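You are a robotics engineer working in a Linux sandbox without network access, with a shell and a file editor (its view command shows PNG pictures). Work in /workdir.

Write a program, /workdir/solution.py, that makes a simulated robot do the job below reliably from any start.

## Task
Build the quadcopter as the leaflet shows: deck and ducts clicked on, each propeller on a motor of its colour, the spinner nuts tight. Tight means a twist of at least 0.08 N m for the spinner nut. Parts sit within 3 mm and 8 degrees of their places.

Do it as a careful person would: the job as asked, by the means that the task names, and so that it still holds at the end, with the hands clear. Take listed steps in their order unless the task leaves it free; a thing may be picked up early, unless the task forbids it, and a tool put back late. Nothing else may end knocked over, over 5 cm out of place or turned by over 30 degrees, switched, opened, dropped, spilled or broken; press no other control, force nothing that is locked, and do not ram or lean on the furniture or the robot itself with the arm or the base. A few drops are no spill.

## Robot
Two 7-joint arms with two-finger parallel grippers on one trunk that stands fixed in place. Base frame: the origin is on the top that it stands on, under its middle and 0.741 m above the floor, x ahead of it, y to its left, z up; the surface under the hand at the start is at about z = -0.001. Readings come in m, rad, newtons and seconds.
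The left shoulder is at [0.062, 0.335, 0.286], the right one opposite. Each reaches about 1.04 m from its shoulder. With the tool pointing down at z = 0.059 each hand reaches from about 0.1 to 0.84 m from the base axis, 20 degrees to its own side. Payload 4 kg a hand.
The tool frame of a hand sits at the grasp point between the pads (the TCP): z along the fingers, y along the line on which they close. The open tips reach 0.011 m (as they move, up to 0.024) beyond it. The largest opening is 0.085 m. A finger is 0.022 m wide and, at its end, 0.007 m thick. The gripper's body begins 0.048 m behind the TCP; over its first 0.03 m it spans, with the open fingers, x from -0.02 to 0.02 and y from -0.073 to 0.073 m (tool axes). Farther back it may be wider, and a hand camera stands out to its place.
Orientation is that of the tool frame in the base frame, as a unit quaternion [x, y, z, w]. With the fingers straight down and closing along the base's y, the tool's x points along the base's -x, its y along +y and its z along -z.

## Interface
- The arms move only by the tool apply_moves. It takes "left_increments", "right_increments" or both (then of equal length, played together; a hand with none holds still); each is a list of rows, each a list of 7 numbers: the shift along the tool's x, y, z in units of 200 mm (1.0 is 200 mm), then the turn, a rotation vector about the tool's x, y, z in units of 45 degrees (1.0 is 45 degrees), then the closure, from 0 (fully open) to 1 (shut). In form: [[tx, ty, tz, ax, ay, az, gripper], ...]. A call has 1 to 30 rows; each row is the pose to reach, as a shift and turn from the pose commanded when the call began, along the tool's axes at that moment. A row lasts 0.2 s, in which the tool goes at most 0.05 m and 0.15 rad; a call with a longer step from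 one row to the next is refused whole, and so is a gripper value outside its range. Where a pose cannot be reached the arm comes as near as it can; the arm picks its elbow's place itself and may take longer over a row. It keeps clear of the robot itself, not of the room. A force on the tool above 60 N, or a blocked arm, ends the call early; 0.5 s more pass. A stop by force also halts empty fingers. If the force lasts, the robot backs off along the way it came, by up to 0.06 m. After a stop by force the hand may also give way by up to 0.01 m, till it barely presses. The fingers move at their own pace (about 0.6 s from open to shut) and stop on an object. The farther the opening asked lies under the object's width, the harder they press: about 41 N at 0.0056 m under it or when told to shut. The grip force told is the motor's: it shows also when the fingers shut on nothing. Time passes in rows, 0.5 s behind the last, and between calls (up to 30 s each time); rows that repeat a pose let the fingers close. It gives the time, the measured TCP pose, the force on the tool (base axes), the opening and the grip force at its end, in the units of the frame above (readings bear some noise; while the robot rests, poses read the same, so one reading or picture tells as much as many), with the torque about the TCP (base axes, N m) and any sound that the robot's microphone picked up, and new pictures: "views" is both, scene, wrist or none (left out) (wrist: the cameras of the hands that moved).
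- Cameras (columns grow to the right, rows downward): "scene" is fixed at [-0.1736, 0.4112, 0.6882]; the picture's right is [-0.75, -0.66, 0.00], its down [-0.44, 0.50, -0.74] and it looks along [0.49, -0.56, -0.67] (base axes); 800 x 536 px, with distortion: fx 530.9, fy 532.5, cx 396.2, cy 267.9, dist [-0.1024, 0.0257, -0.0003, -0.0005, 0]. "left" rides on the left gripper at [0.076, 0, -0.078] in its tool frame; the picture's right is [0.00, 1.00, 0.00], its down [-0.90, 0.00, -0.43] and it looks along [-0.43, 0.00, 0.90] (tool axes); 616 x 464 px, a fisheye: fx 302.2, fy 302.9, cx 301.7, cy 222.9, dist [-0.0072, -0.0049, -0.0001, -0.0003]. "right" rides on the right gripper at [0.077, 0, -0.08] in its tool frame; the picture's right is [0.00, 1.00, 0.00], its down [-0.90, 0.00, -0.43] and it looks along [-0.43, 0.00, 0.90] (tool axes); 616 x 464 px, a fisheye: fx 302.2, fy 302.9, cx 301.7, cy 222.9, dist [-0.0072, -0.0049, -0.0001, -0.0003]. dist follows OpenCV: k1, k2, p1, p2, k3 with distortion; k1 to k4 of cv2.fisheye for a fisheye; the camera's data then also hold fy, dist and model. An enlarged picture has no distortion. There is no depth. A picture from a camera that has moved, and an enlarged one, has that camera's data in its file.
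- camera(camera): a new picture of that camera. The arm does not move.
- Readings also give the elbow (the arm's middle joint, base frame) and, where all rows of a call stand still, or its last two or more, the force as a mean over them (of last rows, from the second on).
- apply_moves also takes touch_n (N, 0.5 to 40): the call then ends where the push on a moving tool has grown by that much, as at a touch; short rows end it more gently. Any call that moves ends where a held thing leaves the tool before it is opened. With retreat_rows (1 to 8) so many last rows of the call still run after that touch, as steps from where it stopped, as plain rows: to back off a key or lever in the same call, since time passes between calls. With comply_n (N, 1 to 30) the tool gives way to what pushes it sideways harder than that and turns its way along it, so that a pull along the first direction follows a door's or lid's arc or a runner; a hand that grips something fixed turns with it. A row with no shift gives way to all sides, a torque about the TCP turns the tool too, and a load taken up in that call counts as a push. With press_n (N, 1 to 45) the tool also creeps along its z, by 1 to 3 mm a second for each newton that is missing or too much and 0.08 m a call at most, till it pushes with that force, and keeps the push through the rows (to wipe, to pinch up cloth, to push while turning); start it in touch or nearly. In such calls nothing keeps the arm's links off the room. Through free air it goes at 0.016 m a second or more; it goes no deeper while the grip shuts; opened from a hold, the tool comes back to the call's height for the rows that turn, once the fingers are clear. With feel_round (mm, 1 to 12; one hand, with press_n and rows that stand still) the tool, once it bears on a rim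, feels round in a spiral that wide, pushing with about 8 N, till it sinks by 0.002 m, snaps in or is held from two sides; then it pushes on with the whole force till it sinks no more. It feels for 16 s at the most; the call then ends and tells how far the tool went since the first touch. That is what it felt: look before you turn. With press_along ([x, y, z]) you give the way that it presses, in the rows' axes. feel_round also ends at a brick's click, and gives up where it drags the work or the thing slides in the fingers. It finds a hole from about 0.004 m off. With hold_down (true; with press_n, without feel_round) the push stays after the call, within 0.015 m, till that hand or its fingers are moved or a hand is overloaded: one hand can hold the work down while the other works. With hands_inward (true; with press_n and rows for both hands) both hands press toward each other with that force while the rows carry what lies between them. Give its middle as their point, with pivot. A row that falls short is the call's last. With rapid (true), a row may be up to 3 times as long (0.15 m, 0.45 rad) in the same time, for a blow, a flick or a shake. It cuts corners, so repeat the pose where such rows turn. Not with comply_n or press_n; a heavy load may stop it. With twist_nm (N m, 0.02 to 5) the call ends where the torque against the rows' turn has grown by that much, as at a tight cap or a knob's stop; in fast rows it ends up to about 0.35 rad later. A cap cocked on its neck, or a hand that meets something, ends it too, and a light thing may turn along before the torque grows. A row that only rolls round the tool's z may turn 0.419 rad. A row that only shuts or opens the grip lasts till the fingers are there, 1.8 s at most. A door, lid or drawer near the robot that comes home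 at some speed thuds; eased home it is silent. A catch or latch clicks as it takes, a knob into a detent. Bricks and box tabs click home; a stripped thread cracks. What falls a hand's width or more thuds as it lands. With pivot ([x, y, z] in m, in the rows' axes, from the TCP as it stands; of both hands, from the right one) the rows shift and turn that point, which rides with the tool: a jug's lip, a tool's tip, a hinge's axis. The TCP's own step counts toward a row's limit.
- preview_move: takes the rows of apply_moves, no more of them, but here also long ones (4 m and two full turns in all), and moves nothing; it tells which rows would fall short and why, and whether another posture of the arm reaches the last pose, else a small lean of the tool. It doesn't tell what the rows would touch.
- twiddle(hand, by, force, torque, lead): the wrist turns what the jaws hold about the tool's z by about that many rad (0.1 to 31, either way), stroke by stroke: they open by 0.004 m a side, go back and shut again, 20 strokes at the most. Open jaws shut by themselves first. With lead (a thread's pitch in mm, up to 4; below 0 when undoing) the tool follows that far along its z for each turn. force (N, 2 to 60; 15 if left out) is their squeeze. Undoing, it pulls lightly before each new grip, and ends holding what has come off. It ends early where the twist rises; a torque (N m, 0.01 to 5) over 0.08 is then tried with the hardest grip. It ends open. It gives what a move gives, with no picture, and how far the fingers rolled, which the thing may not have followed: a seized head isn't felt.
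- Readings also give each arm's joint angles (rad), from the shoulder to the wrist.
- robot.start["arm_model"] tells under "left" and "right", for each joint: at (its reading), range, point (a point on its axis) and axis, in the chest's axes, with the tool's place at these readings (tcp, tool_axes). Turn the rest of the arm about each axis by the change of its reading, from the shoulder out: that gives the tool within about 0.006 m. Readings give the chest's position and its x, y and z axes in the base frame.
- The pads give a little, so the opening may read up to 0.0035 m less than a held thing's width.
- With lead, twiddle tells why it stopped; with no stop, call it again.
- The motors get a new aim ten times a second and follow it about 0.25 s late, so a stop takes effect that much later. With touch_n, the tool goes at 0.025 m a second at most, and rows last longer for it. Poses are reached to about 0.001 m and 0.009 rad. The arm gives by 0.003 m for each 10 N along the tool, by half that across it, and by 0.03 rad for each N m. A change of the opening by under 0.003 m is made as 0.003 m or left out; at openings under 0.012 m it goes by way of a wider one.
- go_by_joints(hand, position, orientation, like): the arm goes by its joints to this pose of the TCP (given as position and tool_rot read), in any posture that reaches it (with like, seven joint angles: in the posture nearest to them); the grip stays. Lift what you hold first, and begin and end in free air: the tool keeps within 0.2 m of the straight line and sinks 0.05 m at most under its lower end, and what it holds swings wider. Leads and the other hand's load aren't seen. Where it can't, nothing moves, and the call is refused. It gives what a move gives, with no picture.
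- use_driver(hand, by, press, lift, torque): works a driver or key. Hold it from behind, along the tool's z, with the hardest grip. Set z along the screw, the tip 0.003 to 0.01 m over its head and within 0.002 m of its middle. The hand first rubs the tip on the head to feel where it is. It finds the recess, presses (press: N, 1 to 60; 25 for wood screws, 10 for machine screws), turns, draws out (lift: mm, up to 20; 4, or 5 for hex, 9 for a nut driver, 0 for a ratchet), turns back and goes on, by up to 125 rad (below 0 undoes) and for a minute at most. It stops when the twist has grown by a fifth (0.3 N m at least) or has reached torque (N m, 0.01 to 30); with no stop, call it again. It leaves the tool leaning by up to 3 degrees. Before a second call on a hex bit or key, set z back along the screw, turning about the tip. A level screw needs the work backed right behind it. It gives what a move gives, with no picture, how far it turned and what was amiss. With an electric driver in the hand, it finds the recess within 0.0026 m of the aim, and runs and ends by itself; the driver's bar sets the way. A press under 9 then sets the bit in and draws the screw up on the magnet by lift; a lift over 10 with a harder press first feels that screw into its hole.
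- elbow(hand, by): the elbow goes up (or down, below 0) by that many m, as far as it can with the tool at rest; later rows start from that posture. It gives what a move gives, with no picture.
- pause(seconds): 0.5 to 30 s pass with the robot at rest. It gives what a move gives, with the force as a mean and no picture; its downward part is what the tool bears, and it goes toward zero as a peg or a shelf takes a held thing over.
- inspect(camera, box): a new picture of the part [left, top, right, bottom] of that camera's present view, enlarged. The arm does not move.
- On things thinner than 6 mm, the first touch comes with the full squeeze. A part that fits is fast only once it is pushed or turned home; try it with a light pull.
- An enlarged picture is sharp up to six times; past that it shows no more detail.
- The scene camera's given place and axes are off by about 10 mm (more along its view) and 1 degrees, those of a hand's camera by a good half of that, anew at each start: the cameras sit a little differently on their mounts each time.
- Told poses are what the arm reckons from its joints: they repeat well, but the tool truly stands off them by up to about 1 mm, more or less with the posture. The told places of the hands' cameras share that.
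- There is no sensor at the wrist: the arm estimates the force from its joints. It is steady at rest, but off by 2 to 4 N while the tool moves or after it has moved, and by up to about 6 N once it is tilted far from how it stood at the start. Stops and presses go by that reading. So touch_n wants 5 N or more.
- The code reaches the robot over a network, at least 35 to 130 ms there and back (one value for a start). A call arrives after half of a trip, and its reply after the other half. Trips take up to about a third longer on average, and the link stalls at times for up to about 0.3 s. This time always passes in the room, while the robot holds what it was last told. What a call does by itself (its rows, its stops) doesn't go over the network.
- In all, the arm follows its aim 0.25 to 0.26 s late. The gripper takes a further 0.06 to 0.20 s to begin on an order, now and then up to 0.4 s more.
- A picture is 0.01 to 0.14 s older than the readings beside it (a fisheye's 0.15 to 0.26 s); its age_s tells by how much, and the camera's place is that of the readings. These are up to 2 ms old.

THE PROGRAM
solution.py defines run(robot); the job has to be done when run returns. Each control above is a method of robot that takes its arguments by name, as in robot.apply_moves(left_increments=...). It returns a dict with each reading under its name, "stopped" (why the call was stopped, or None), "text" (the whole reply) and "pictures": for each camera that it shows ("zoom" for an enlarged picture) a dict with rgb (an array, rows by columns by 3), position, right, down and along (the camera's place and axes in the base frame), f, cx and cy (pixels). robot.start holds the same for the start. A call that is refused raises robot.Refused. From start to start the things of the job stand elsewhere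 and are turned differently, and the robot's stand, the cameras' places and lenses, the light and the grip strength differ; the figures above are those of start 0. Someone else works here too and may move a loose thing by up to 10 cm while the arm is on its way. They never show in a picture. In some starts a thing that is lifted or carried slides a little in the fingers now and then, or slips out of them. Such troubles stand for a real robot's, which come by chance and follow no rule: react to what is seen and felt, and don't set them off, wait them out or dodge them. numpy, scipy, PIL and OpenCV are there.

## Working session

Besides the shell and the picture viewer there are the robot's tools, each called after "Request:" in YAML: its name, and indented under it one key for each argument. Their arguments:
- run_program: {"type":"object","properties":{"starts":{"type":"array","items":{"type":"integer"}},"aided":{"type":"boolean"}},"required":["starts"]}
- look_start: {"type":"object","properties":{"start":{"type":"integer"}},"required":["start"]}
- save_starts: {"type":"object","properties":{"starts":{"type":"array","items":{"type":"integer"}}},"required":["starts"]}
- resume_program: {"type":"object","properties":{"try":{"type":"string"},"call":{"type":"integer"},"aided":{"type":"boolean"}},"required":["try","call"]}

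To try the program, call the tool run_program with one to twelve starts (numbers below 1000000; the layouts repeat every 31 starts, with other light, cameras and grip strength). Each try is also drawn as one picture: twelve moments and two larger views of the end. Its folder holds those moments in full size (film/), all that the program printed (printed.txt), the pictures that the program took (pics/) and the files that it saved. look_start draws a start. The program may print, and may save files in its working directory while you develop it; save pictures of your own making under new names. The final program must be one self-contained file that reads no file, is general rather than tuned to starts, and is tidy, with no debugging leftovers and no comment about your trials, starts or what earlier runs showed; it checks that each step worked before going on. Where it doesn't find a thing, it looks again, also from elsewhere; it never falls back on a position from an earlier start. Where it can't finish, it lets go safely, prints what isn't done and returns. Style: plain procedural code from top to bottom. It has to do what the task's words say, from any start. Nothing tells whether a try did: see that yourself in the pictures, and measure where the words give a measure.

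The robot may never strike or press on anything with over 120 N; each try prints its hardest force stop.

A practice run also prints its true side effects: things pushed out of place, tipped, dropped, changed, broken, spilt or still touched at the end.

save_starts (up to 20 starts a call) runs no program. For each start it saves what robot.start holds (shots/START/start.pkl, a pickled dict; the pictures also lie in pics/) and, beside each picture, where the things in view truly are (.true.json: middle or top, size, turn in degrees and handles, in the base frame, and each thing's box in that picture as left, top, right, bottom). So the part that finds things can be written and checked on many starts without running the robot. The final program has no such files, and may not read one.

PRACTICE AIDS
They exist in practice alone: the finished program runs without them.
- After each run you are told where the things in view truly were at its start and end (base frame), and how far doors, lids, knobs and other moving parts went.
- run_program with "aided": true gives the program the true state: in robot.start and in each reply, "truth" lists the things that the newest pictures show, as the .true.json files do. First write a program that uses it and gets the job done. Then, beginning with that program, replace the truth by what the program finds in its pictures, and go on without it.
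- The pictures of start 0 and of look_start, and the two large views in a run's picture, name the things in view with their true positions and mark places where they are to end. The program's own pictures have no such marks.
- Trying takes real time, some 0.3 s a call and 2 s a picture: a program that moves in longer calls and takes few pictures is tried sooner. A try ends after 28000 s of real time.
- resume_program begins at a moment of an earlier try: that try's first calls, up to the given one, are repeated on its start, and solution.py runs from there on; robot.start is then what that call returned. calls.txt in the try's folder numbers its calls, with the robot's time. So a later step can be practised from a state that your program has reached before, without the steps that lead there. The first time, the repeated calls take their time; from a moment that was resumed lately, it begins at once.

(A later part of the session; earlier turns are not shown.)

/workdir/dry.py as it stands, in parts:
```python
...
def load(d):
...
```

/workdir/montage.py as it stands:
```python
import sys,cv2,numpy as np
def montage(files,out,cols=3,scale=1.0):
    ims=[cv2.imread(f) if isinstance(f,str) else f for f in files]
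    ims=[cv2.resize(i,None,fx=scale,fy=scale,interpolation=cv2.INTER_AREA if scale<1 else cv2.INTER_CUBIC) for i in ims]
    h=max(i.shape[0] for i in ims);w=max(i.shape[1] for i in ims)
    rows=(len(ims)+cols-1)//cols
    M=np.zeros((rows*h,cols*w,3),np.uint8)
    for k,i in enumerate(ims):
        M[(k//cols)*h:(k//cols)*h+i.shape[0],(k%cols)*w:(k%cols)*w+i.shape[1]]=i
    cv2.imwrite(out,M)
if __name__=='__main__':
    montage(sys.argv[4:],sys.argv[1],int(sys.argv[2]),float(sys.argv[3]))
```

View /tmp/nuts_052.png

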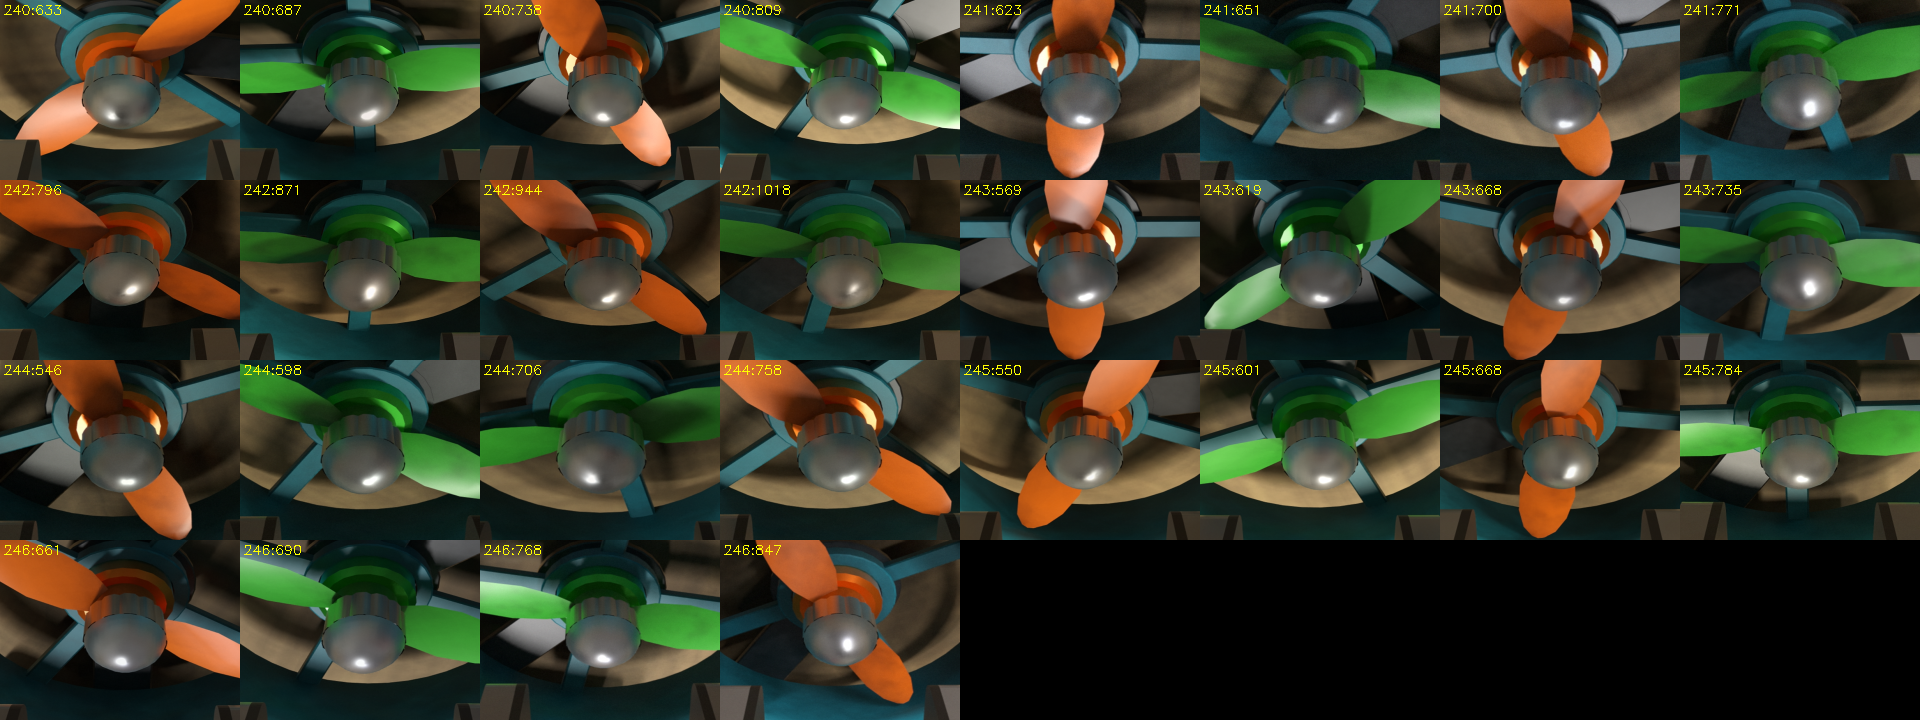

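View /workdir/runs/052_start245/film.png

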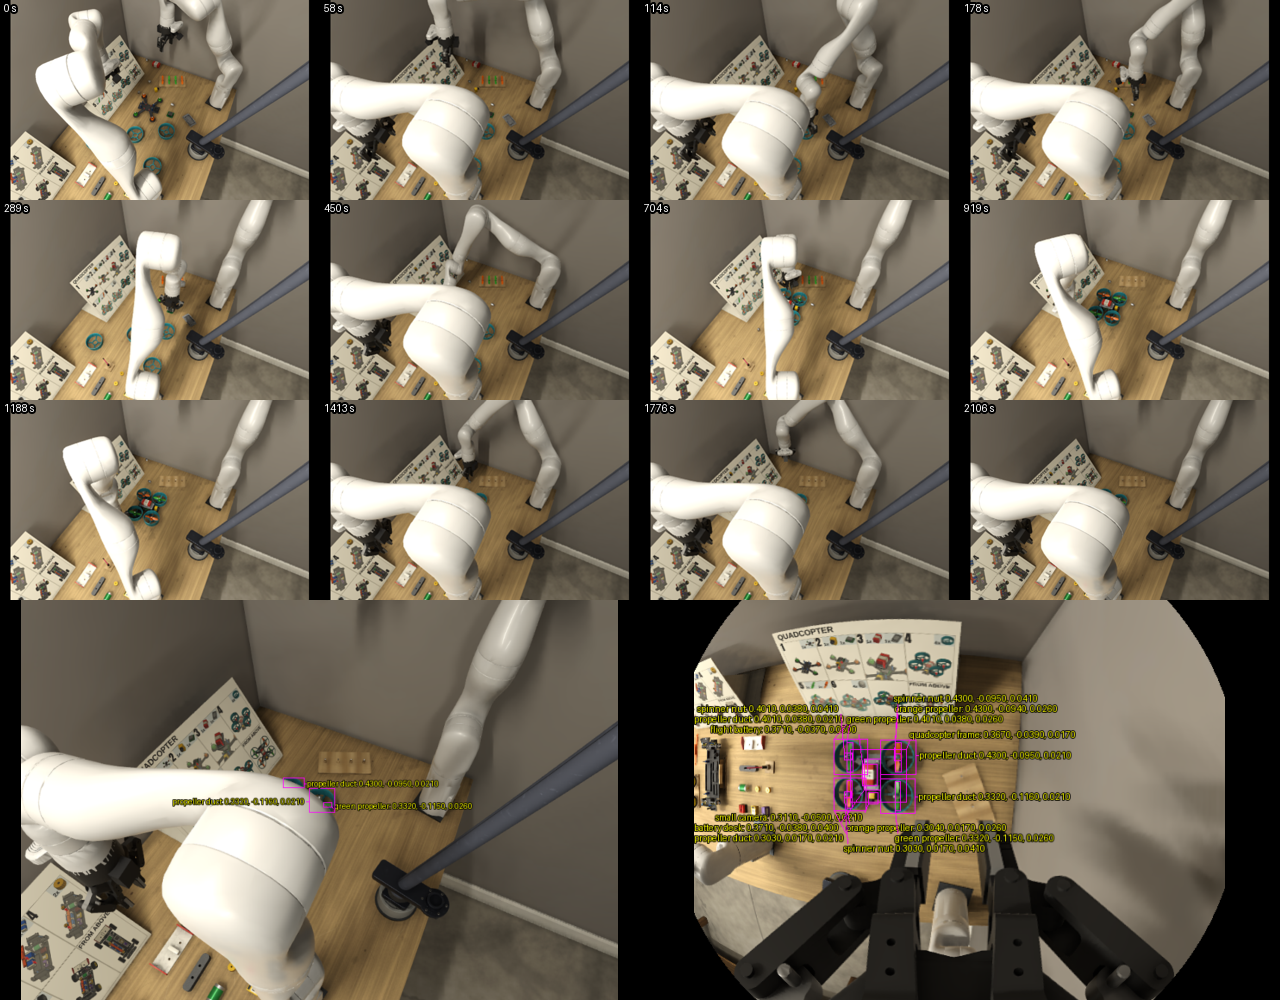

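View /workdir/runs/052_start242/film.png

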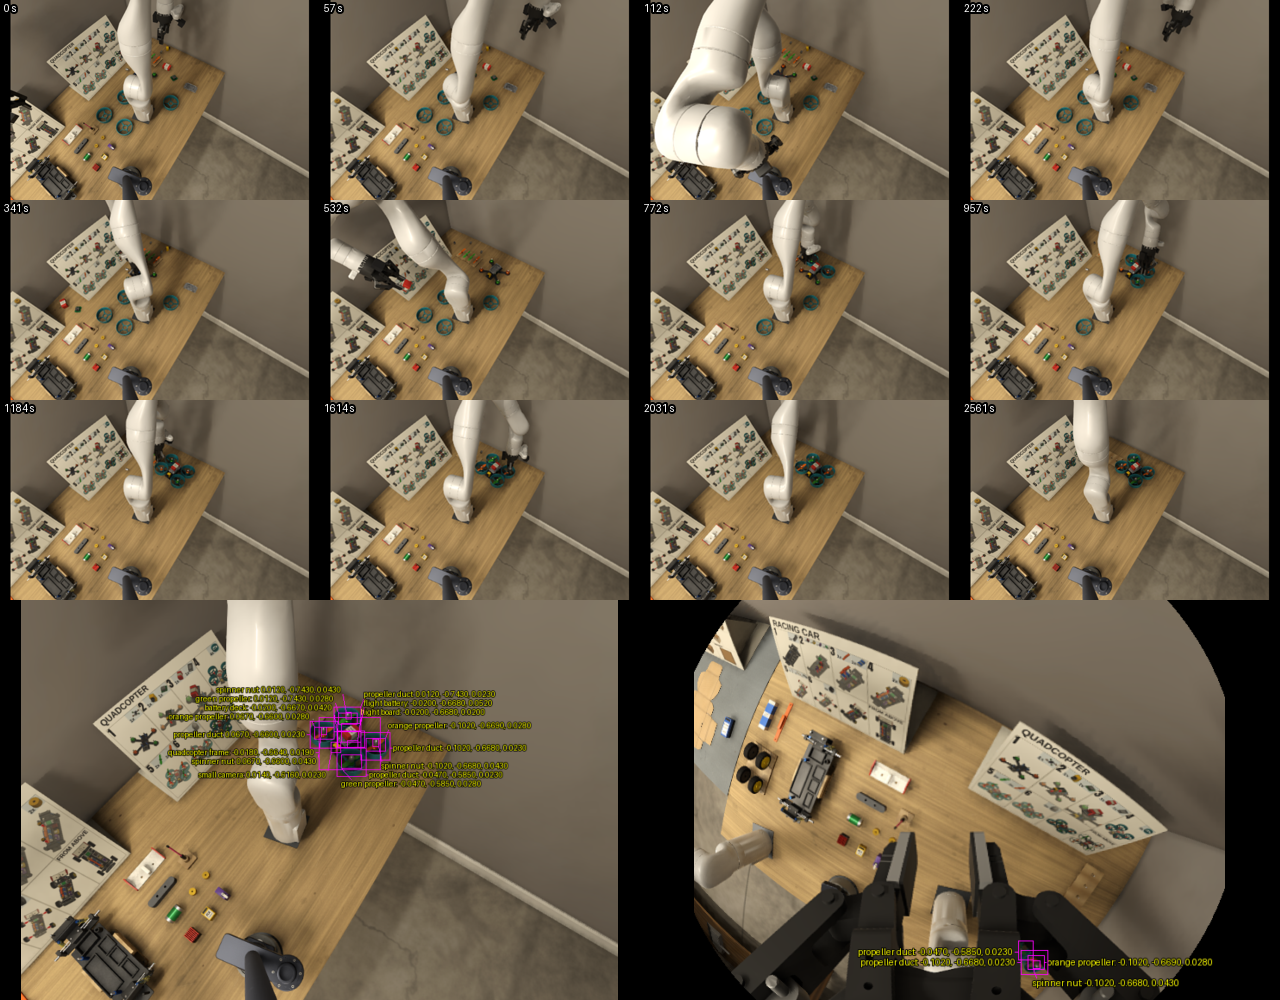

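```bash
cd /workdir && sed -n 668,730p runs/052_start245/calls.txt | awk '{printf "%s %s %s (%.1f) | ", $1,$2,$4,$2-p; p=$2} END{print ""}' && sed -n 1785,1884p solution.py && sed -n 2048,2198p solution.py && sed -n 2428,2524p solution.py && python3 - <<'EOF'
import glob,re,cv2,json,numpy as np
from montage import montage
L={'apply_moves':'m','go_by_joints':'J','inspect':'i','camera':'C','twiddle':'T','pause':'p','preview_move':'v','elbow':'e'}
d='runs/052_start245'
lines=[l.split() for l in open(d+'/calls.txt') if l.strip()]
s=''.join(L.get(l[3],'?') for l in lines)
z=sorted(glob.glob(d+'/pics/*_zoom.png'),key=lambda f:int(f.split('/')[-1].split('_')[0]))
ks=[k for k,c in enumerate(s) if c=='i']
ims=[]
for n,k in enumerate(ks):
    if 668<k<735:
        im=cv2.resize(cv2.imread(z[n]),(400,300),interpolation=cv2.INTER_AREA)
        cv2.putText(im,f'{k+1}',(3,14),cv2.FONT_HERSHEY_SIMPLEX,0.45,(0,255,255),1); ims.append(im)
        j=json.load(open(z[n][:-3]+'json')); print(k+1,{a:np.round(j[a],3).tolist() for a in ('position','right','along') if a in j})
montage(ims,'/tmp/f245.png',cols=4); print(len(ims))
EOF
```

```text
668 1693.4 inspect (1693.4) | 669 1704.5 go_by_joints (11.1) | 670 1705.8 apply_moves (1.3) | 671 1710.0 go_by_joints (4.2) | 672 1710.1 inspect (0.1) | 673 1711.6 apply_moves (1.5) | 674 1711.7 inspect (0.1) | 675 1712.7 apply_moves (1.0) | 676 1715.9 apply_moves (3.2) | 677 1716.8 apply_moves (0.9) | 678 1717.9 apply_moves (1.1) | 679 1720.2 apply_moves (2.3) | 680 1725.4 apply_moves (5.2) | 681 1727.5 go_by_joints (2.1) | 682 1727.6 inspect (0.1) | 683 1729.0 apply_moves (1.4) | 684 1731.2 go_by_joints (2.2) | 685 1734.9 go_by_joints (3.7) | 686 1738.6 go_by_joints (3.7) | 687 1741.4 apply_moves (2.8) | 688 1747.6 apply_moves (6.2) | 689 1748.6 apply_moves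 (1.0) | 690 1750.4 apply_moves (1.8) | 691 1750.5 camera (0.1) | 692 1756.2 apply_moves (5.7) | 693 1759.0 go_by_joints (2.8) | 694 1764.6 go_by_joints (5.6) | 695 1764.7 inspect (0.1) | 696 1766.1 apply_moves (1.4) | 697 1766.2 inspect (0.1) | 698 1767.3 apply_moves (1.1) | 699 1770.2 apply_moves (2.9) | 700 1771.7 apply_moves (1.5) | 701 1773.3 apply_moves (1.6) | 702 1775.7 apply_moves (2.4) | 703 1781.0 apply_moves (5.3) | 704 1783.4 go_by_joints (2.4) | 705 1783.5 inspect (0.1) | 706 1785.3 apply_moves (1.8) | 707 1785.4 inspect (0.1) | 708 1786.5 apply_moves (1.1) | 709 1789.4 apply_moves (2.9) | 710 1790.6 apply_moves (1.2) | 711 1792.0 apply_moves (1.4) | 712 1794.4 apply_moves (2.4) | 713 1798.9 apply_moves (4.5) | 714 1801.0 go_by_joints (2.1) | 715 1801.1 inspect (0.1) | 716 1803.3 apply_moves (2.2) | 717 1803.4 inspect (0.1) | 718 1804.4 apply_moves (1.0) | 719 1807.6 apply_moves (3.2) | 720 1808.6 apply_moves (1.0) | 721 1811.8 apply_moves (3.2) | 722 1814.3 go_by_joints (2.5) | 723 1817.2 go_by_joints (2.9) | 724 1818.9 go_by_joints (1.7) | 725 1819.0 inspect (0.1) | 726 1820.7 apply_moves (1.7) | 727 1822.9 apply_moves (2.2) | 728 1824.8 apply_moves (1.9) | 729 1825.7 apply_moves (0.9) | 730 1828.1 apply_moves (2.4) | 
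def tips_on(grip, approach, floors, offset):
    """Where the finger tips go, in the part's axes, so that the pads cover most of the faces; and how much they cover.

    A floor is a direction and the level along it that both corners of the tips have to stay above. Offset is how far
    to the side of the faces' middle the pads should be.
    """
    across, upward, edge = np.cross(grip["axis"], grip["up"]), grip["up"], np.cross(grip["axis"], approach)
    ticks, shares = np.arange(-16, 16.1, 0.4), np.linspace(-0.8, 0.8, 5)
    tips = (grip["centre"] + ticks[:, None, None] * across + ticks[:, None] * upward).reshape(-1, 3)
    for up, level in floors:
        tips = tips[tips @ up - 11 * abs(edge @ up) >= level - 0.05]
    if not len(tips):
        return None, 0.0
    spots = grip["centre"] + (shares[:, None, None] * grip["span"][0] * across
                              + shares[:, None] * grip["span"][1] * upward).reshape(-1, 3)
    depth, aside = (tips[:, None] - spots) @ approach, np.abs((tips[:, None] - spots) @ edge)
    margin = np.minimum(depth, 11 - aside)
    if grip["pinch"]:
        cover = np.interp(margin.min(1), (-0.5, 1.3, 5.5), (0, 0.9, 1))
    else:
        cover = np.clip(margin / 2 + 0.25, 0, 1).mean(1)
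    best = np.argmax(cover - 0.01 * np.abs((tips - grip["centre"]) @ edge - offset)
                     + 0.002 * np.minimum(depth.min(1), 3))
    return tips[best], cover[best]


def holds(thing, source, target, seating):
    """The ways to hold a part that is to go from one pose to another, as the tool's poses in the part's axes."""
    name, facts, found = thing["kind"], KINDS[thing["kind"]], []
    bounds = [(way, level + 2 + min(len(thing["failures"]), 4)) for way, level in walls()]
    depths = [world["table"] + 1.2] + [middle_of(thing)[2] - 2] * has_fallen(name, middle_of(thing))
    offsets = (0, -5, 5) if world["leeway"] and room_distance(source[None, :3, 3])[0] < 100 else (0,)
    for grip, angle, lowest, offset in itertools.product(facts["grips"], range(-180, 180, 10), depths, offsets):
        approach = turn(grip["axis"] * angle * DEG)[:3, :3] @ -grip["up"]
        leans = [angle_between(approach, -pose[2, :3]) / DEG for pose in (source, target)]
        even = abs(source[2, :3] @ grip["axis"]) < 0.6 and abs(target[2, :3] @ grip["axis"]) < 0.2
        if not even or leans[0] > 72 or leans[1] > (facts["slant"] if seating else 70) + 2:
            continue
        if grip["slack"] and (seating or min(source[2, 2], target[2, 2]) < 0.99):
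            continue
        if grip["pinch"] and min(source[2, :3] @ grip["up"], target[2, :3] @ grip["up"]) < 0.95:
            continue
        if approach[2] > 0.01 if grip["ledge"] else grip["floor"] is None and (seating or approach[2] < 0):
            continue
        floors = [(way @ source[:3, :3],
                   level - way @ source[:3, 3] + abs(way @ source[:3, :3] @ grip["axis"]) * (grip["width"] / 2 + 11))
                  for way, level in ((Z, lowest), *bounds)]
        if not seating:
            floors.append((target[2, :3], world["table"] + (1.2 if leans[1] < 5 else -4.5) - target[2, 3]))
        if seating or grip["ledge"]:
            floors.append((Z, grip["floor"]))
        if name == "frame" and things_of("battery", "seated"):
            floors.append((Z, 7 + leans[0]))
        tips, cover = tips_on(grip, approach, floors, offset)
        for side in (-1, 1) if cover > (0.9 if grip["pinch"] and world["leeway"] < 2 else 0.3) else ():
            tool = shift(*tips - tip_reach(grip["width"]) * approach)
            tool[:3, :3] = np.array([np.cross(side * grip["axis"], approach), side * grip["axis"], approach]).T
            under = sum(max(0.0, -pose[2, :3] @ tool[:3, 0] - 0.55) for pose in (source, target))
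            wider = grip["width"] - facts["grips"][0]["width"]
            cost = sum(leans) / 20 + 6 * (1 - cover) + 10 * under + 0.12 * wider + abs(offset)
            centres, radii = balls_on_tool([source @ tool, target @ tool], grip["width"])
            if (centres[..., 2] - radii)[:, radii > 8].min() > world["table"] + 1:
                found.append({"tool": tool, "width": grip["width"], "slack": grip["slack"],
                              "cost": cost + 3 * grip["slack"] ** 0.3})
    return sorted(found, key=lambda hold: hold["cost"])


def stations(grasp):
    """The poses that a hand passes at a grasp: just short of it, drawn back from it, and lifted."""
    return [shift(0, 0, 2) @ grasp, grasp @ shift(0, 0, -45), shift(0, 0, 22) @ grasp]


def strain(hand, thing, pose, hold, opening):
    """How awkward it is to have the open hand round a part at a pose, and to come there; None if it cannot be done."""
    poses = stations(pose @ hold["tool"])
    joints = clear_posture(hand, poses, opening, ignore=[thing])
    way_in = [poses[0] @ shift(0, 0, -back) for back in range(3, 40, 3)]
    if joints is None or hand_room(hand, way_in, opening, ignore=[thing]).min() < 0:
        return None
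    return (np.abs(joints) @ [0, 0, 2, 0, 0.5, 0, 0.3] + 1.5 * max(0.0, abs(joints[3] - 1.6) - 0.6)
            + 5 * max(0.0, 0.4 - abs(joints[5])))


def ways_to_pick(thing, target, seating):
    """Every hand and hold with which a part can be picked up so as to end turned like the target, the best first."""
    source = at_rest(thing["kind"], thing["pose"], world["table"])
    source, ways = thing["pose"] if source is None else source, []
    plays = (8,) if world["leeway"] or thing["failures"] else (16, 8)
    for hold, hand in itertools.product(holds(thing, source, target, seating), HANDS):
        for play in plays if world["arms"][hand]["calibrated"] and not (hold["slack"] and len(ways) > 9) else ():
            opening = min(85, hold["width"] + hold["slack"] + play)
            cost = strain(hand, thing, source, hold, opening)
            if cost is not None:
                failures = sum(tried == hand and gap(tool, hold["tool"])[1] < 0.1 for tried, tool in thing["failures"])
                cost += hold["cost"] + 0.5 * world["arms"][hand]["parked"] + 4 / play + failures
                ways.append({**hold, "hand": hand, "opening": opening, "cost": cost})
                break
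    return sorted(ways, key=lambda way: way["cost"])


def holding(hand):
    """Whether the fingers still stand on the part that they took."""
    arm = world["arms"][hand]
    return 86.5 - 85.5 * arm["closure"] < opening_of(hand) < arm["width"] + 2.2 and reading(hand, "grasp_force") > 8


def let_go(hand, state, play=10.0, back=45.0):
    """Opens the fingers and draws them back; state is what has become of the part."""
    arm = world["arms"][hand]
    thing, held = arm["load"]
    move_thing(thing, tool_pose(hand) @ held)
    thing["state"], arm["load"] = state, None
    if (state == "lost" or thing["pose"][2, 2] < 0.8 and thing["kind"] != "nut") and thing["kind"] != "frame":
        world["falls"].append((thing["kind"], middle_of(thing)))
    set_opening(hand, min(85.5, arm["width"] + play))
    if back:
        glide(hand, tool_pose(hand) @ shift(0, 0, -back), step=6)


def grasp_at(hand, thing, hold):
    """The tool's pose for a hold. By the arm's base it is turned aside and set deeper; the part then turns along."""
    ahead = (thing["pose"] @ hold)[:3, 2] * [1, 1, 0]
    grasps = [shift(*0.2 * abs(a) * ahead) @ turned(thing["kind"], thing["pose"], Z * a * DEG) @ hold
              for a in (0, -7, 7, -14, 14)]
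    cramped = np.linalg.norm((grasps[0][:3, 3] - shoulder_of(hand))[:2]) < 150
    return next((grasp for grasp in grasps if cramped and not meets_body(hand, grasp @ shift(0, 0, 2))), grasps[0])


def take_hold(thing, plan):
    """Grips a part as planned; False if it has moved or the fingers do not get round it."""
    hand, hold, planned = plan["hand"], plan["tool"], thing["pose"]
    arm = world["arms"][hand]
    thing["failures"].append((hand, hold))
    if not park(other_hand(hand)):
        return False
    set_opening(hand, plan["opening"])
    if not travel(hand, planned @ hold @ shift(0, 0, -45), *stations(planned @ hold)):
        return False
    for reach in (12, 3):
        if not still_there(hand, thing, reach):
            return False
        grasp = grasp_at(hand, thing, hold)
        if not (can_glide(hand, stations(grasp)[0], [thing]) and arrive(hand, grasp @ shift(0, 0, -22))):
            return False
    touched = glide(hand, grasp, step=2.0, touch_n=7)["stopped"]
    if gap(tool_pose(hand), grasp)[0] > (2 if touched else 4):
        glide(hand, grasp @ shift(0, 0, -45), step=6)
        return False
    set_opening(hand, KINDS[thing["kind"]]["grips"][0]["width"] - 12)
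    thing.update(state="held", source=thing["pose"])
    held = shift(*(inverse(tool_pose(hand)) @ grasp)[:3, 3] * [1, 0, 1]) @ inverse(hold)
    arm.update(load=(thing, held), aslant=plan["slack"] > 0,
               width=plan["width"] + np.clip(opening_of(hand) + 1 - plan["width"], 0, plan["slack"]))
    if not holding(hand):
        let_go(hand, "loose", plan["opening"] - plan["width"])
        return False
    return True


def lift(hand):
    """Takes the gripped part up; False if it did not come along."""
    thing, grasp = world["arms"][hand]["load"][0], world["arms"][hand]["aim"]
    glide(hand, shift(0, 0, 45 if can_glide(hand, shift(0, 0, 45) @ grasp, [thing]) else 22) @ grasp, step=4)
    if not holding(hand):
        let_go(hand, "lost", back=0)
        return False
    thing["failures"].clear()
    return True


def set_down(hand, target):
    """Sets the held part down on the table; False if it cannot get there or the place is taken."""
    arm = world["arms"][hand]
    thing, target = arm["load"][0], shift(0, 0, arm["table"] - world["table"]) @ target
    tool = target @ inverse(arm["load"][1])
    world["taken"].append((target[:3, 3], 30))
    if not travel(hand, shift(0, 0, 36) @ tool, *stations(tool)) or not holding(hand):
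        return False
    if not arm["aslant"]:
        sight_load(hand)
    tool = target @ inverse(arm["load"][1])
    corners = apply(tool, [(x, 0, tip_reach(arm["width"])) for x in (-11, 11)])
    tool = shift(0, 0, max(0.3, arm["table"] + 0.7 - corners[:, 2].min())) @ tool
    if not can_glide(hand, shift(0, 0, 6) @ tool, [thing]):
        return False
    glide(hand, shift(0, 0, 32) @ tool, step=6)
    if not glide(hand, shift(0, 0, 6) @ tool, step=4, touch_n=8)["stopped"]:
        glide(hand, tool, step=1.2, touch_n=7)
    if gap(tool_pose(hand), tool)[0] > 5 or not holding(hand):
        glide(hand, shift(0, 0, 45) @ tool, step=6)
        return False
    world["taken"].pop()
    let_go(hand, "loose", 14)
    move_thing(thing, target)
    return still_there(hand, thing, 8)


def can_work(hand, poses, opening, ignore=()):
    """Whether an empty hand can pass through some poses; if so, the other arm makes way."""
    clear = world["arms"][hand]["calibrated"] and clear_posture(hand, poses, opening, ignore=ignore) is not None
    return clear and park(other_hand(hand))


def roll_out(nut):
    """Rolls a lying nut away from what it lies against, under the end face of the shut fingers."""
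    middle, centre = middle_of(nut), np.r_[apply(nut["pose"], 6 * Z)[:2], world["table"] + 8.2]
    ways = np.outer([1, -1], unit(np.cross(nut["pose"][:3, 2], Z)))
    gains = fixed_distance(centre + 20 * ways) - fixed_distance(centre[None])
    way, strokes = ways[gains.argmax()], itertools.product((0, 10, 18, 21, 24, 27, 30), (16, 12, 8), (1, -1), HANDS)
    for lean, length, side, hand in strokes if gains.max() > 8 else ():
        tool = pointing(np.arctan2(*side * way[1::-1]), -side * lean * DEG)
        start = shift(*centre) @ tool @ shift(side * (8 - length), 0, -8.2 - tip_reach(0))
        end = shift(*length * way) @ start @ shift(side * length)
        poses = [start @ shift(0, 0, -40), start, end, end @ shift(0, 0, -40)]
        if can_work(hand, poses, 0, [nut]):
            nut["rolls"] += 1
            set_opening(hand, 0)
            if travel(hand, *poses) and still_there(hand, nut, 3):
                found = shift(*middle_of(nut) - middle)
                glide(hand, found @ start, step=3, touch_n=8)
                if gap(tool_pose(hand), found @ start)[0] < 3:
                    send(hand, list(found @ np.array([start] * 5 + [*np.linspace(start, end, length + 2)])), press_n=8)
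                glide(hand, tool_pose(hand) @ shift(0, 0, -40), step=4)
                nut["pose"] = shift(*length * way) @ nut["pose"]
                still_there(hand, nut, 20)
            return True
    return False


def slide_leaflet():
    """Pushes the leaflet a little way from the wall with the shut fingers, to make room for a hand beside it."""
    hand, axes = "right", world["room"]["axes"]
    depth, side = (CELLS[world["room"]["leaflets"] == 0] @ axes)[:, :2].T
    edge = np.sort(side)[10]
    corner = shift(*axes @ [np.sort(depth[side < edge + 40])[5], edge, world["table"]]) @ turn(Z * yaw_of(axes))
    for tilt, yaw in itertools.product((60, 40), (0, -20, 20)):
        start, end = (corner @ shift(70, aside, 136) @ pointing(yaw * DEG, tilt * DEG) @ shift(0, 0, -7)
                      for aside in (-24, SLIDE - 13.5))
        poses = [start @ shift(0, 0, -40), start, end @ shift(0, 0, -40)]
        if clear_posture(hand, poses, 0) is not None and park(other_hand(hand)):
            set_opening(hand, 0)
            if travel(hand, *poses, end) and arrive(hand, start, 4):
                glide(hand, end, step=2, touch_n=8)
                world["slot"] = edge + SLIDE - gap(tool_pose(hand), end)[0] - 2
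                glide(hand, shift(*-8 * axes[:, 1]) @ tool_pose(hand))
                glide(hand, tool_pose(hand) @ shift(0, 0, -40), step=8)
                take_stock(hand)
                return True
    return False


def make_room(parts):
    """Clears the way to parts that no hand or camera can get at.

    First a nut is rolled out, then the fingers may go right up to the walls and the leaflet's foot, then the leaflet is
    slid aside, then the very edges of the pads may be used, then the neighbours are moved.
    """
    if any(thing["kind"] == "nut" and thing["state"] == "loose" and thing["pose"][2, 2] < 0.5 and thing["rolls"] < 4
           and fixed_distance(middle_of(thing)[None])[0] < 25 and roll_out(thing) for thing in parts):
        return True
    if not world["leeway"] and any(room_distance(place_of(thing)[None])[0] < 100 for thing in parts):
        world["leeway"] = 1
        return True
    depths = [middle_of(thing) @ world["room"]["axes"][:, 0] for thing in parts]
    if world["slot"] is None and max(depths, default=0) > world["room"]["back"] - LEAFLET - 20 and slide_leaflet():
        return True
    if world["leeway"] == 1:
        world["leeway"] = 2
        return True
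    world["taken"] += [(place_of(thing), 130) for thing in parts]
    near = []
    for thing, other in itertools.product(parts, things_of(None, "loose")):
        if other is not thing and other["moves"] < 4:
            distance = distance_to(model_of(other["kind"]), other["pose"], place_of(thing)[None])[0]
            near.append((distance + 70 * (other["kind"] == "frame"), other))
    return any(distance < 125 and clear_away(other) for distance, other in sorted(near, key=lambda entry: entry[0]))


def clear_middle():
    """Frees a place that both hands reach, where a part can be handed over."""
    others = [(ease_of(place_of(thing)[None]).min(), thing) for thing in things_of(None, "loose") if thing["moves"] < 4]
    others.sort(key=lambda entry: (entry[1]["kind"] == "frame", -entry[0]))
    return any(ease > -40 and clear_away(thing) for ease, thing in others)


def advance(jobs):
    """Does the next thing that brings one of a step's jobs on; a job that is done leaves the list."""
    if things_of(None, "lost"):
        find_lost()
    frame = things_of("frame")[0]
    if frame["state"] == "lost" or not settle_frame():
        return
    jobs.sort(key=lambda job: (1, 0, 2)[min(2, len(in_the_way(job[0], frame["pose"] @ job[1])))])
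    name, seat = jobs[0]
    jobs.append(jobs.pop(0))
    blockers = in_the_way(name, frame["pose"] @ seat)
    parts = [thing for thing in blockers if thing["kind"] == name][:1] or things_of(name, "loose")
    for thing in blockers:
        if not any(thing is part for part in parts):
            plan = plan_handier(thing, can_stand_up)
            if plan or any(thing is other for other in in_the_way(name, frame["pose"] @ seat, 3)):
                relocate(thing, plan) if plan else make_room([thing])
                return
    plans = [(thing, plan_seating(thing, seat)) for thing in parts]
    plans = sorted((entry for entry in plans if entry[1]), key=lambda entry: entry[1]["cost"])
    if plans:
        if mount(*plans[0]):
            jobs.pop()
            world.update(taken=[], leeway=0)
        return
    for thing in sorted(parts, key=lambda thing: len(thing["failures"]) - can_stand_up(thing)):
        plan = plan_handier(thing, lambda moved: plan_seating(moved, seat))
        if plan:
            if relocate(thing, plan):
                jobs.insert(0, jobs.pop())
            elif len(thing["failures"]) % 3 == 2 and thing["state"] == "loose":
                make_room([thing])
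            return
    fallen = [thing for thing in things_of(name, "lost")
              if thing["pose"] is not None and has_fallen(name, place_of(thing))]
    if not (make_room(parts + fallen) or any(map(can_stand_up, parts)) and clear_middle()):
        for thing in parts:
            thing["state"] = "lost"


def build(steps):
    """Works through the leaflet's steps; what is done is struck from them."""
    survey()
    for jobs in steps if any(arm["calibrated"] for arm in world["arms"].values()) else ():
        for _ in range(12 + 8 * len(jobs)):
            if jobs:
                advance(jobs)
        if jobs:
            break


def run(robot):
    set_up(robot)
    steps = [list(step) for step in STEPS]
    try:
        build(steps)
    except robot.Refused as refusal:
        print(f"The robot refused a call: {refusal}")
    for hand in sorted(HANDS, key=lambda hand: world["arms"][hand]["parked"]):
        put_away(hand)
        park(hand)
    missing = [KINDS[name]["title"] for jobs in steps for name, _ in jobs]
    print("Not fitted: " + ", ".join(missing) + "." if missing else "The quadcopter is built.")
672 {'position': [0.549, -0.243, 0.094], 'right': [0.822, 0.57, -0.002], 'along': [0.468, -0.676, -0.569]}
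674 {'position': [0.556, -0.253, 0.074], 'right': [0.822, 0.569, -0.001], 'along': [0.467, -0.677, -0.569]}
682 {'position': [0.562, -0.255, 0.115], 'right': [0.822, 0.57, -0.004], 'along': [0.403, -0.585, -0.704]}
695 {'position': [0.549, -0.262, 0.115], 'right': [0.747, 0.665, 0.002], 'along': [0.474, -0.53, -0.703]}
697 {'position': [0.554, -0.268, 0.093], 'right': [0.752, 0.659, 0.001], 'along': [0.469, -0.534, -0.703]}
705 {'position': [0.575, -0.229, 0.093], 'right': [0.898, 0.439, 0.014], 'along': [0.37, -0.74, -0.561]}
707 {'position': [0.566, -0.25, 0.073], 'right': [0.831, 0.556, -0.003], 'along': [0.457, -0.686, -0.566]}
715 {'position': [0.569, -0.25, 0.114], 'right': [0.825, 0.565, 0.001], 'along': [0.404, -0.59, -0.699]}
717 {'position': [0.638, -0.236, 0.093], 'right': [0.998, 0.055, 0.0], 'along': [0.04, -0.711, -0.702]}
725 {'position': [0.322, 0.21, 0.108], 'right': [0.429, 0.904, 0.001], 'along': [0.643, -0.304, -0.703]}
731 {'position': [0.298, 0.21, 0.114], 'right': [0.342, 0.939, -0.035], 'along': [0.677, -0.272, -0.684]}
732 {'position': [0.298, 0.21, 0.114], 'right': [0.342, 0.939, -0.035], 'along': [0.676, -0.272, -0.684]}
12
```

View /tmp/f245.png

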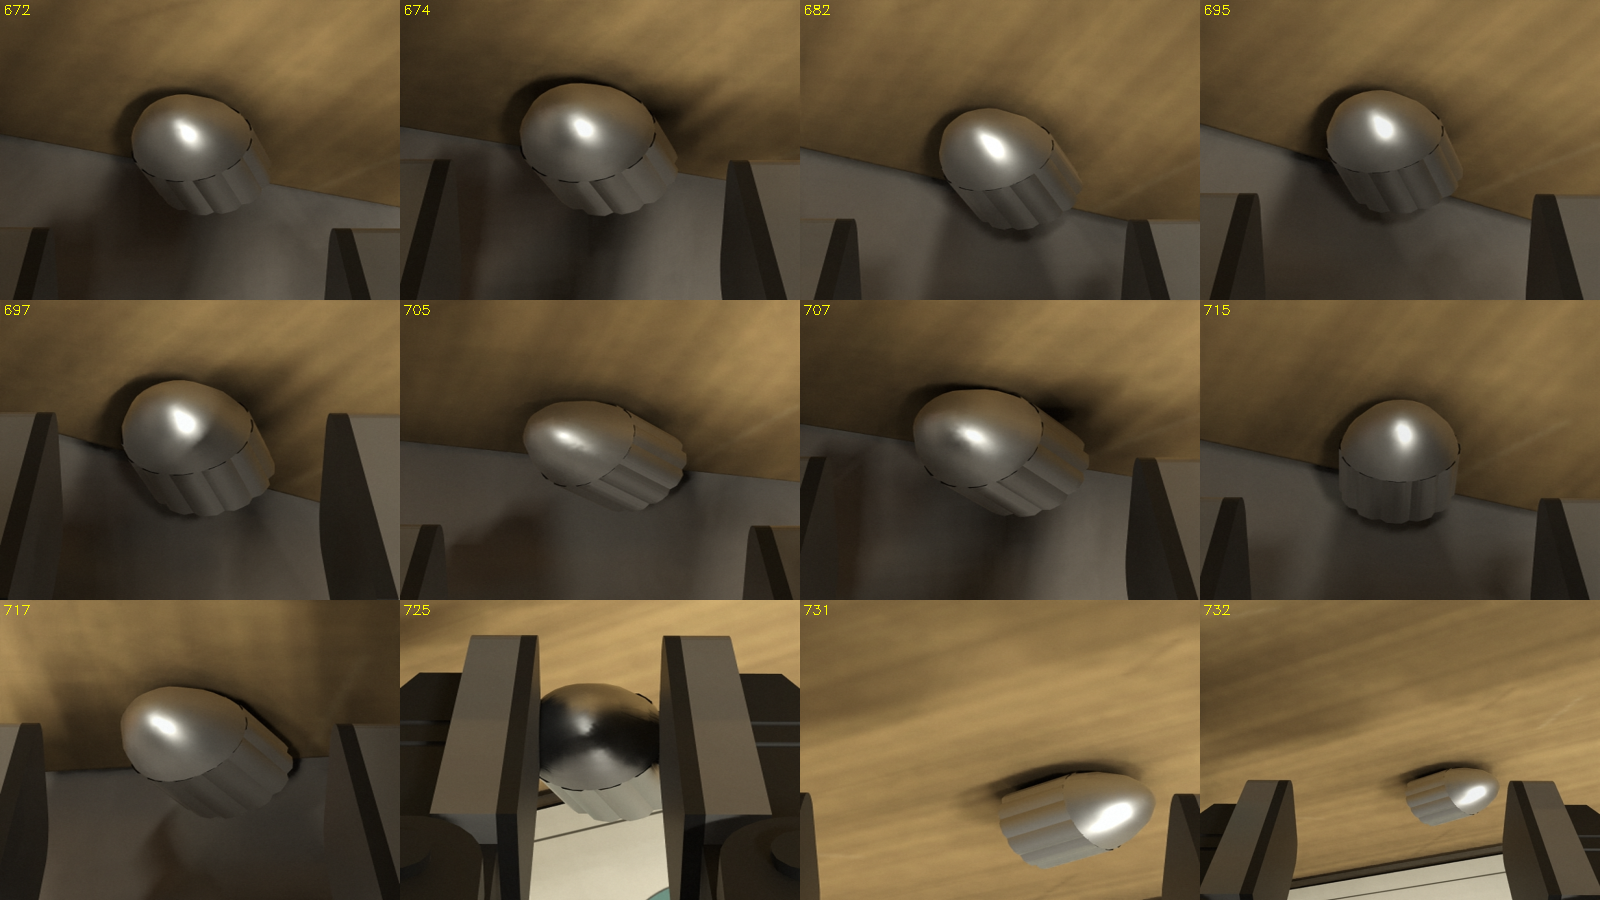

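```bash
cd /workdir && sed -n 803,807p solution.py && sed -n 1041,1128p solution.py && grep -n '"nut":' -A8 solution.py | head -40 && grep -n "^def grip" -A12 solution.py && grep -n "^def note" -A14 solution.py | head -20
```

```text
def tip_reach(opening):
    """How far the finger tips stand beyond the TCP."""
    return np.sqrt(57.15 ** 2 - (opening / 2 - 5.4) ** 2) - 32.4


def track_aim(hand, aim=None):
    """Keeps up with the commanded pose, from which rows count; aim is where the last call should have left it.

    The joints move in steps, so the readings scatter round that pose and are averaged.
    """
    arm, told = world["arms"][hand], tool_pose(hand)
    if aim is None or gap(aim, told)[0] > 1.6 or gap(aim, told)[1] > 0.012:
        arm.update(aim=told, samples=0)
    else:
        arm["samples"] = min(arm["samples"] + 1, 3 if gap(aim, arm["aim"])[0] > 100 else 6)
        arm["aim"] = nudged(aim, np.r_[told[:3, 3] - aim[:3, 3], rotvec_of(told @ inverse(aim))] / arm["samples"])


def rows_for(hand, poses):
    arm = world["arms"][hand]
    steps = [inverse(arm["aim"]) @ pose for pose in poses]
    rows = [np.r_[step[:3, 3] / 200, rotvec_of(step) / (PI / 4), arm["closure"]].tolist() for step in steps]
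    return {f"{hand}_increments": rows}


def meets_body(hand, pose):
    """Whether the robot would hold the hand back from a pose, as too near to its own body."""
    return "robot's body" in world["robot"].preview_move(**rows_for(hand, [pose]))["text"]


def send(hand, poses, **options):
    """Takes the tool through the poses; the reply tells if it was stopped."""
    for first in range(0, len(poses), 30):
        part = poses[first:first + 30]
        reply = note(world["robot"].apply_moves(**rows_for(hand, part), **options))
        track_aim(hand, None if reply["stopped"] or "press_n" in options else part[-1])
        if reply["stopped"] or gap(tool_pose(hand), part[-1])[0] > 8 or gap(tool_pose(hand), part[-1])[1] > 0.03:
            break
    return reply


def glide(hand, pose, step=15.0, **options):
    """Goes to the pose in a straight line, by so many mm a row."""
    start = world["arms"][hand]["aim"]
    distance, angle = gap(start, pose)
    count = int(max(distance / step, angle / 0.1)) + 1
    motion = np.r_[pose[:3, 3] - start[:3, 3], rotvec_of(pose @ inverse(start))]
    return send(hand, [nudged(start, motion * (k + 1) / count) for k in range(count)] + [pose], **options)


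def arrive(hand, pose, step=8.0):
    return not glide(hand, pose, step)["stopped"] and gap(tool_pose(hand), pose)[0] < 2


def set_opening(hand, opening):
    arm = world["arms"][hand]
    arm["closure"] = float(np.clip(1 - opening / 85.5, 0, 1))
    return send(hand, [arm["aim"]])


def note_contact(hand, heading):
    """Bars the posture in which an arm has met something. High up and beyond the right shoulder, it is the wall."""
    world["arms"][hand]["met"].append(balls_on_links(hand, joints_of(hand) + 0.1 * unit(heading))[0])
    if world["room"] is not None and tool_pose(hand)[2, 3] > 220:
        way, (centres, radii) = world["room"]["axes"][:, 1], arm_balls(hand, joints_of(hand), opening_of(hand))
        outmost = (centres[0] @ way - radii).min()
        if outmost < shoulder_of("right") @ way - 85:
            world["wall"] = max(world["wall"], outmost)
            draw_map()


def swing(hand, joints, pose=None):
    """Goes to a posture by the joints, in stages so short that the tool stays near a straight line."""
    start = joints_of(hand)
    tools = forward(hand, np.linspace(start, joints, 9))[0]
    places, pose = tools[:, :3, 3], tools[-1] if pose is None else pose
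    stray = np.linalg.norm(places - np.linspace(places[0], places[-1], 9), axis=1).max()
    if stray > 140 or places[:, 2].min() < places[::8, 2].min() - 30:
        return swing(hand, (start + joints) / 2) and swing(hand, joints, pose)
    try:
        reply = note(world["robot"].go_by_joints(hand=hand, position=(pose[:3, 3] / 1000).tolist(),
                                                 orientation=Rotation.from_matrix(pose[:3, :3]).as_quat().tolist(),
                                                 like=joints.tolist()))
    except world["robot"].Refused:
        if np.abs(joints - start).max() > 0.6:
            return swing(hand, (start + joints) / 2) and swing(hand, joints, pose)
        reply = send(hand, [*forward(hand, between(start, joints))[0], pose])
        return not reply["stopped"] and gap(tool_pose(hand), pose)[0] < 2
    track_aim(hand, None if reply["stopped"] else pose)
    if reply["stopped"] and "left the tool" not in reply["stopped"]:
        note_contact(hand, joints - start)
    return not reply["stopped"]

456:    "nut": kind("spinner nut", nut_model(), 4, 12, 12, 21.4, "grey", (30, 1000), nut_grips([90 * Y, 117 * Y]),
457-                [90 * Y, HERE, 117 * Y], lead=5, proud=3.6),
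458-}
459-STEPS = [[("camera", shift(0, -51.3, 12.3)), ("board", shift(0, 4, 16.2))],
460-         [("deck", shift(0, 4, 38.1))],
461-         [("battery", shift(0, 4, 40.6))],
462-         [("duct", shift(x, y, 12)) for x, y, _ in MOTORS],
463-         [(colour, shift(x, y, 27.6) @ turn(Z * PI / 2)) for x, y, colour in MOTORS],
464-         [("nut", shift(x, y, 36)) for x, y, _ in MOTORS]]
--
2387:        if name == "nut":
2388-            fast = arrive(hand, frame["pose"] @ grasp, 3) and tighten(hand)
2389-            grasp = inverse(frame["pose"]) @ tool_pose(hand)
2390-            glide(hand, shift(0, 0, 45) @ tool_pose(hand), step=6)
2391-        elif KINDS[name]["press"]:
2392-            hand, fast = press_home(name, seat), world["snapped"] or KINDS[name]["press"][2] is not CLICK
2393-            if hand is None:
2394-                break
2395-    return False
366:def grip(axis, width, centre, span, floor=None, ledge=False, up=Z):
367-    """Two opposite faces to hold: their middle, half extent (across, up), and the lowest place for the finger tips.
368-
369-    The floor always counts where the part has a ledge there, and otherwise only when it is set into its seat.
370-    A grip without a floor is for taking the part from its underside.
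371-    """
372-    return {"axis": axis, "width": width, "centre": np.array(centre, float), "span": span, "floor": floor,
373-            "ledge": ledge, "up": up, "slack": 0.0, "pinch": False}
374-
375-
376-def aslant(main, length, most=75):
377-    """Grips at an angle to a main one. They need a wider opening, and serve only to carry a part to a better place."""
378-    return [{**main, "axis": apply(turn(Z * a), main["axis"]),
--
1150:def gripper_model(opening):
1151-    """What the gripper hides from its camera."""
1152-    model, half, tip = new_model(), opening / 2, tip_reach(opening)
1153-    for side in (-1, 1):
1154-        add_solid(model, shift(0, side * (half + 3.5)), 23.4, 8.2, 0, tip - 40, tip + 0.7)
1155-        add_solid(model, shift(0, side * (half + 9)), 20, 12, 0, tip - 40, tip - 1)
1156-        add_solid(model, shift(0, side * (half + 36)), 30, 72, 0, -80, tip - 33)
1157-    add_solid(model, HERE, 60, 90, 0, -200, -52)
1158-    return finished(model)
1159-
1160-
1161-def camera_at(hand, tool):
1162-    """The hand's camera as it would stand with the tool at a pose."""
668:def note(reply):
669-    """Keeps the readings of a reply."""
670-    world["readings"].update({key: value for key, value in reply.items() if key != "pictures"})
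671-    heard = [line for line in reply["text"].splitlines() if line.startswith("heard")]
672-    world["snapped"] |= any("snap" in line or "click" in line for line in heard)
673-    return reply
674-
675-
676-def reading(hand, name):
677-    return np.array(world["readings"][f"{hand}_{name}"], float)
678-
679-
680-def tool_pose(hand):
681-    return shift(*1000 * reading(hand, "position")) @ turn(Rotation.from_quat(reading(hand, "tool_rot")).as_rotvec())
682-
--
1096:def note_contact(hand, heading):
1097-    """Bars the posture in which an arm has met something. High up and beyond the right shoulder, it is the wall."""
1098-    world["arms"][hand]["met"].append(balls_on_links(hand, joints_of(hand) + 0.1 * unit(heading))[0])
1099-    if world["room"] is not None and tool_pose(hand)[2, 3] > 220:
```

```bash
cd /workdir
cat > solution.py <<'EOF'
def run(robot):
    print("BEFORE", robot.start["stopped"], robot.start["text"])
    reply = robot.apply_moves(right_increments=[[0, 0, 0, 0, 0, 0, 1 - 4 / 85.5]])
    print("SHUT", reply["stopped"], reply["text"])
    reply = robot.pause(seconds=0.5)
    print("AFTER", reply["right_wrist_force"], reply["right_opening"], reply["right_position"])
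EOF
grep -n "def nut_grips" -A14 solution_050.py; sed -n 376,382p solution_050.py
```

```text
395:def nut_grips(rests):
396-    """A nut is held by its flats; a lying one that leaves no room for that is taken askew or pinched by its ends."""
397-    model = nut_model()
398-    rings = [limb[:3] + limb[6] * outline(8, 8, 4, 0.3)[1] for limb in model["limbs"]]
399-    skin = np.vstack([-0.01 * Z, model["edges"][:, :3], *rings])
400-    flats = [grip(axis, 16.3, (0, 0, 6), (4, 5.5), 3)
401-             for axis in outline(8, 8, 4, 2)[1][:6] @ turn(Z * PI / 12)[:3, :3]]
402-    skewed = [grip(np.cos(a) * Y + np.sin(a) * Z, 16.3 + 9.3 * abs(a), (0, 0, 9.5), (8, 1.5), 3, up=X)
403-              for a in np.r_[-30, -15, 15, 30] * DEG]
404-    ends = [pinch(skin, turn(rest * DEG)[2, :3], angle * DEG) for rest in rests for angle in range(40, 141, 10)]
405-    return flats + skewed + ends
406-
407-
408-def lying(facts, rotation):
409-    """The pose of a part so turned that touches the level zero, with its middle over the origin."""
def aslant(main, length, most=75):
    """Grips at an angle to a main one. They need a wider opening, and serve only to carry a part to a better place."""
    return [{**main, "axis": apply(turn(Z * a), main["axis"]),
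             "slack": main["width"] * (np.cos(a) - 1) + length * abs(np.sin(a))}
            for a in np.r_[-most:0:15, 15:most + 1:15] * DEG]
```

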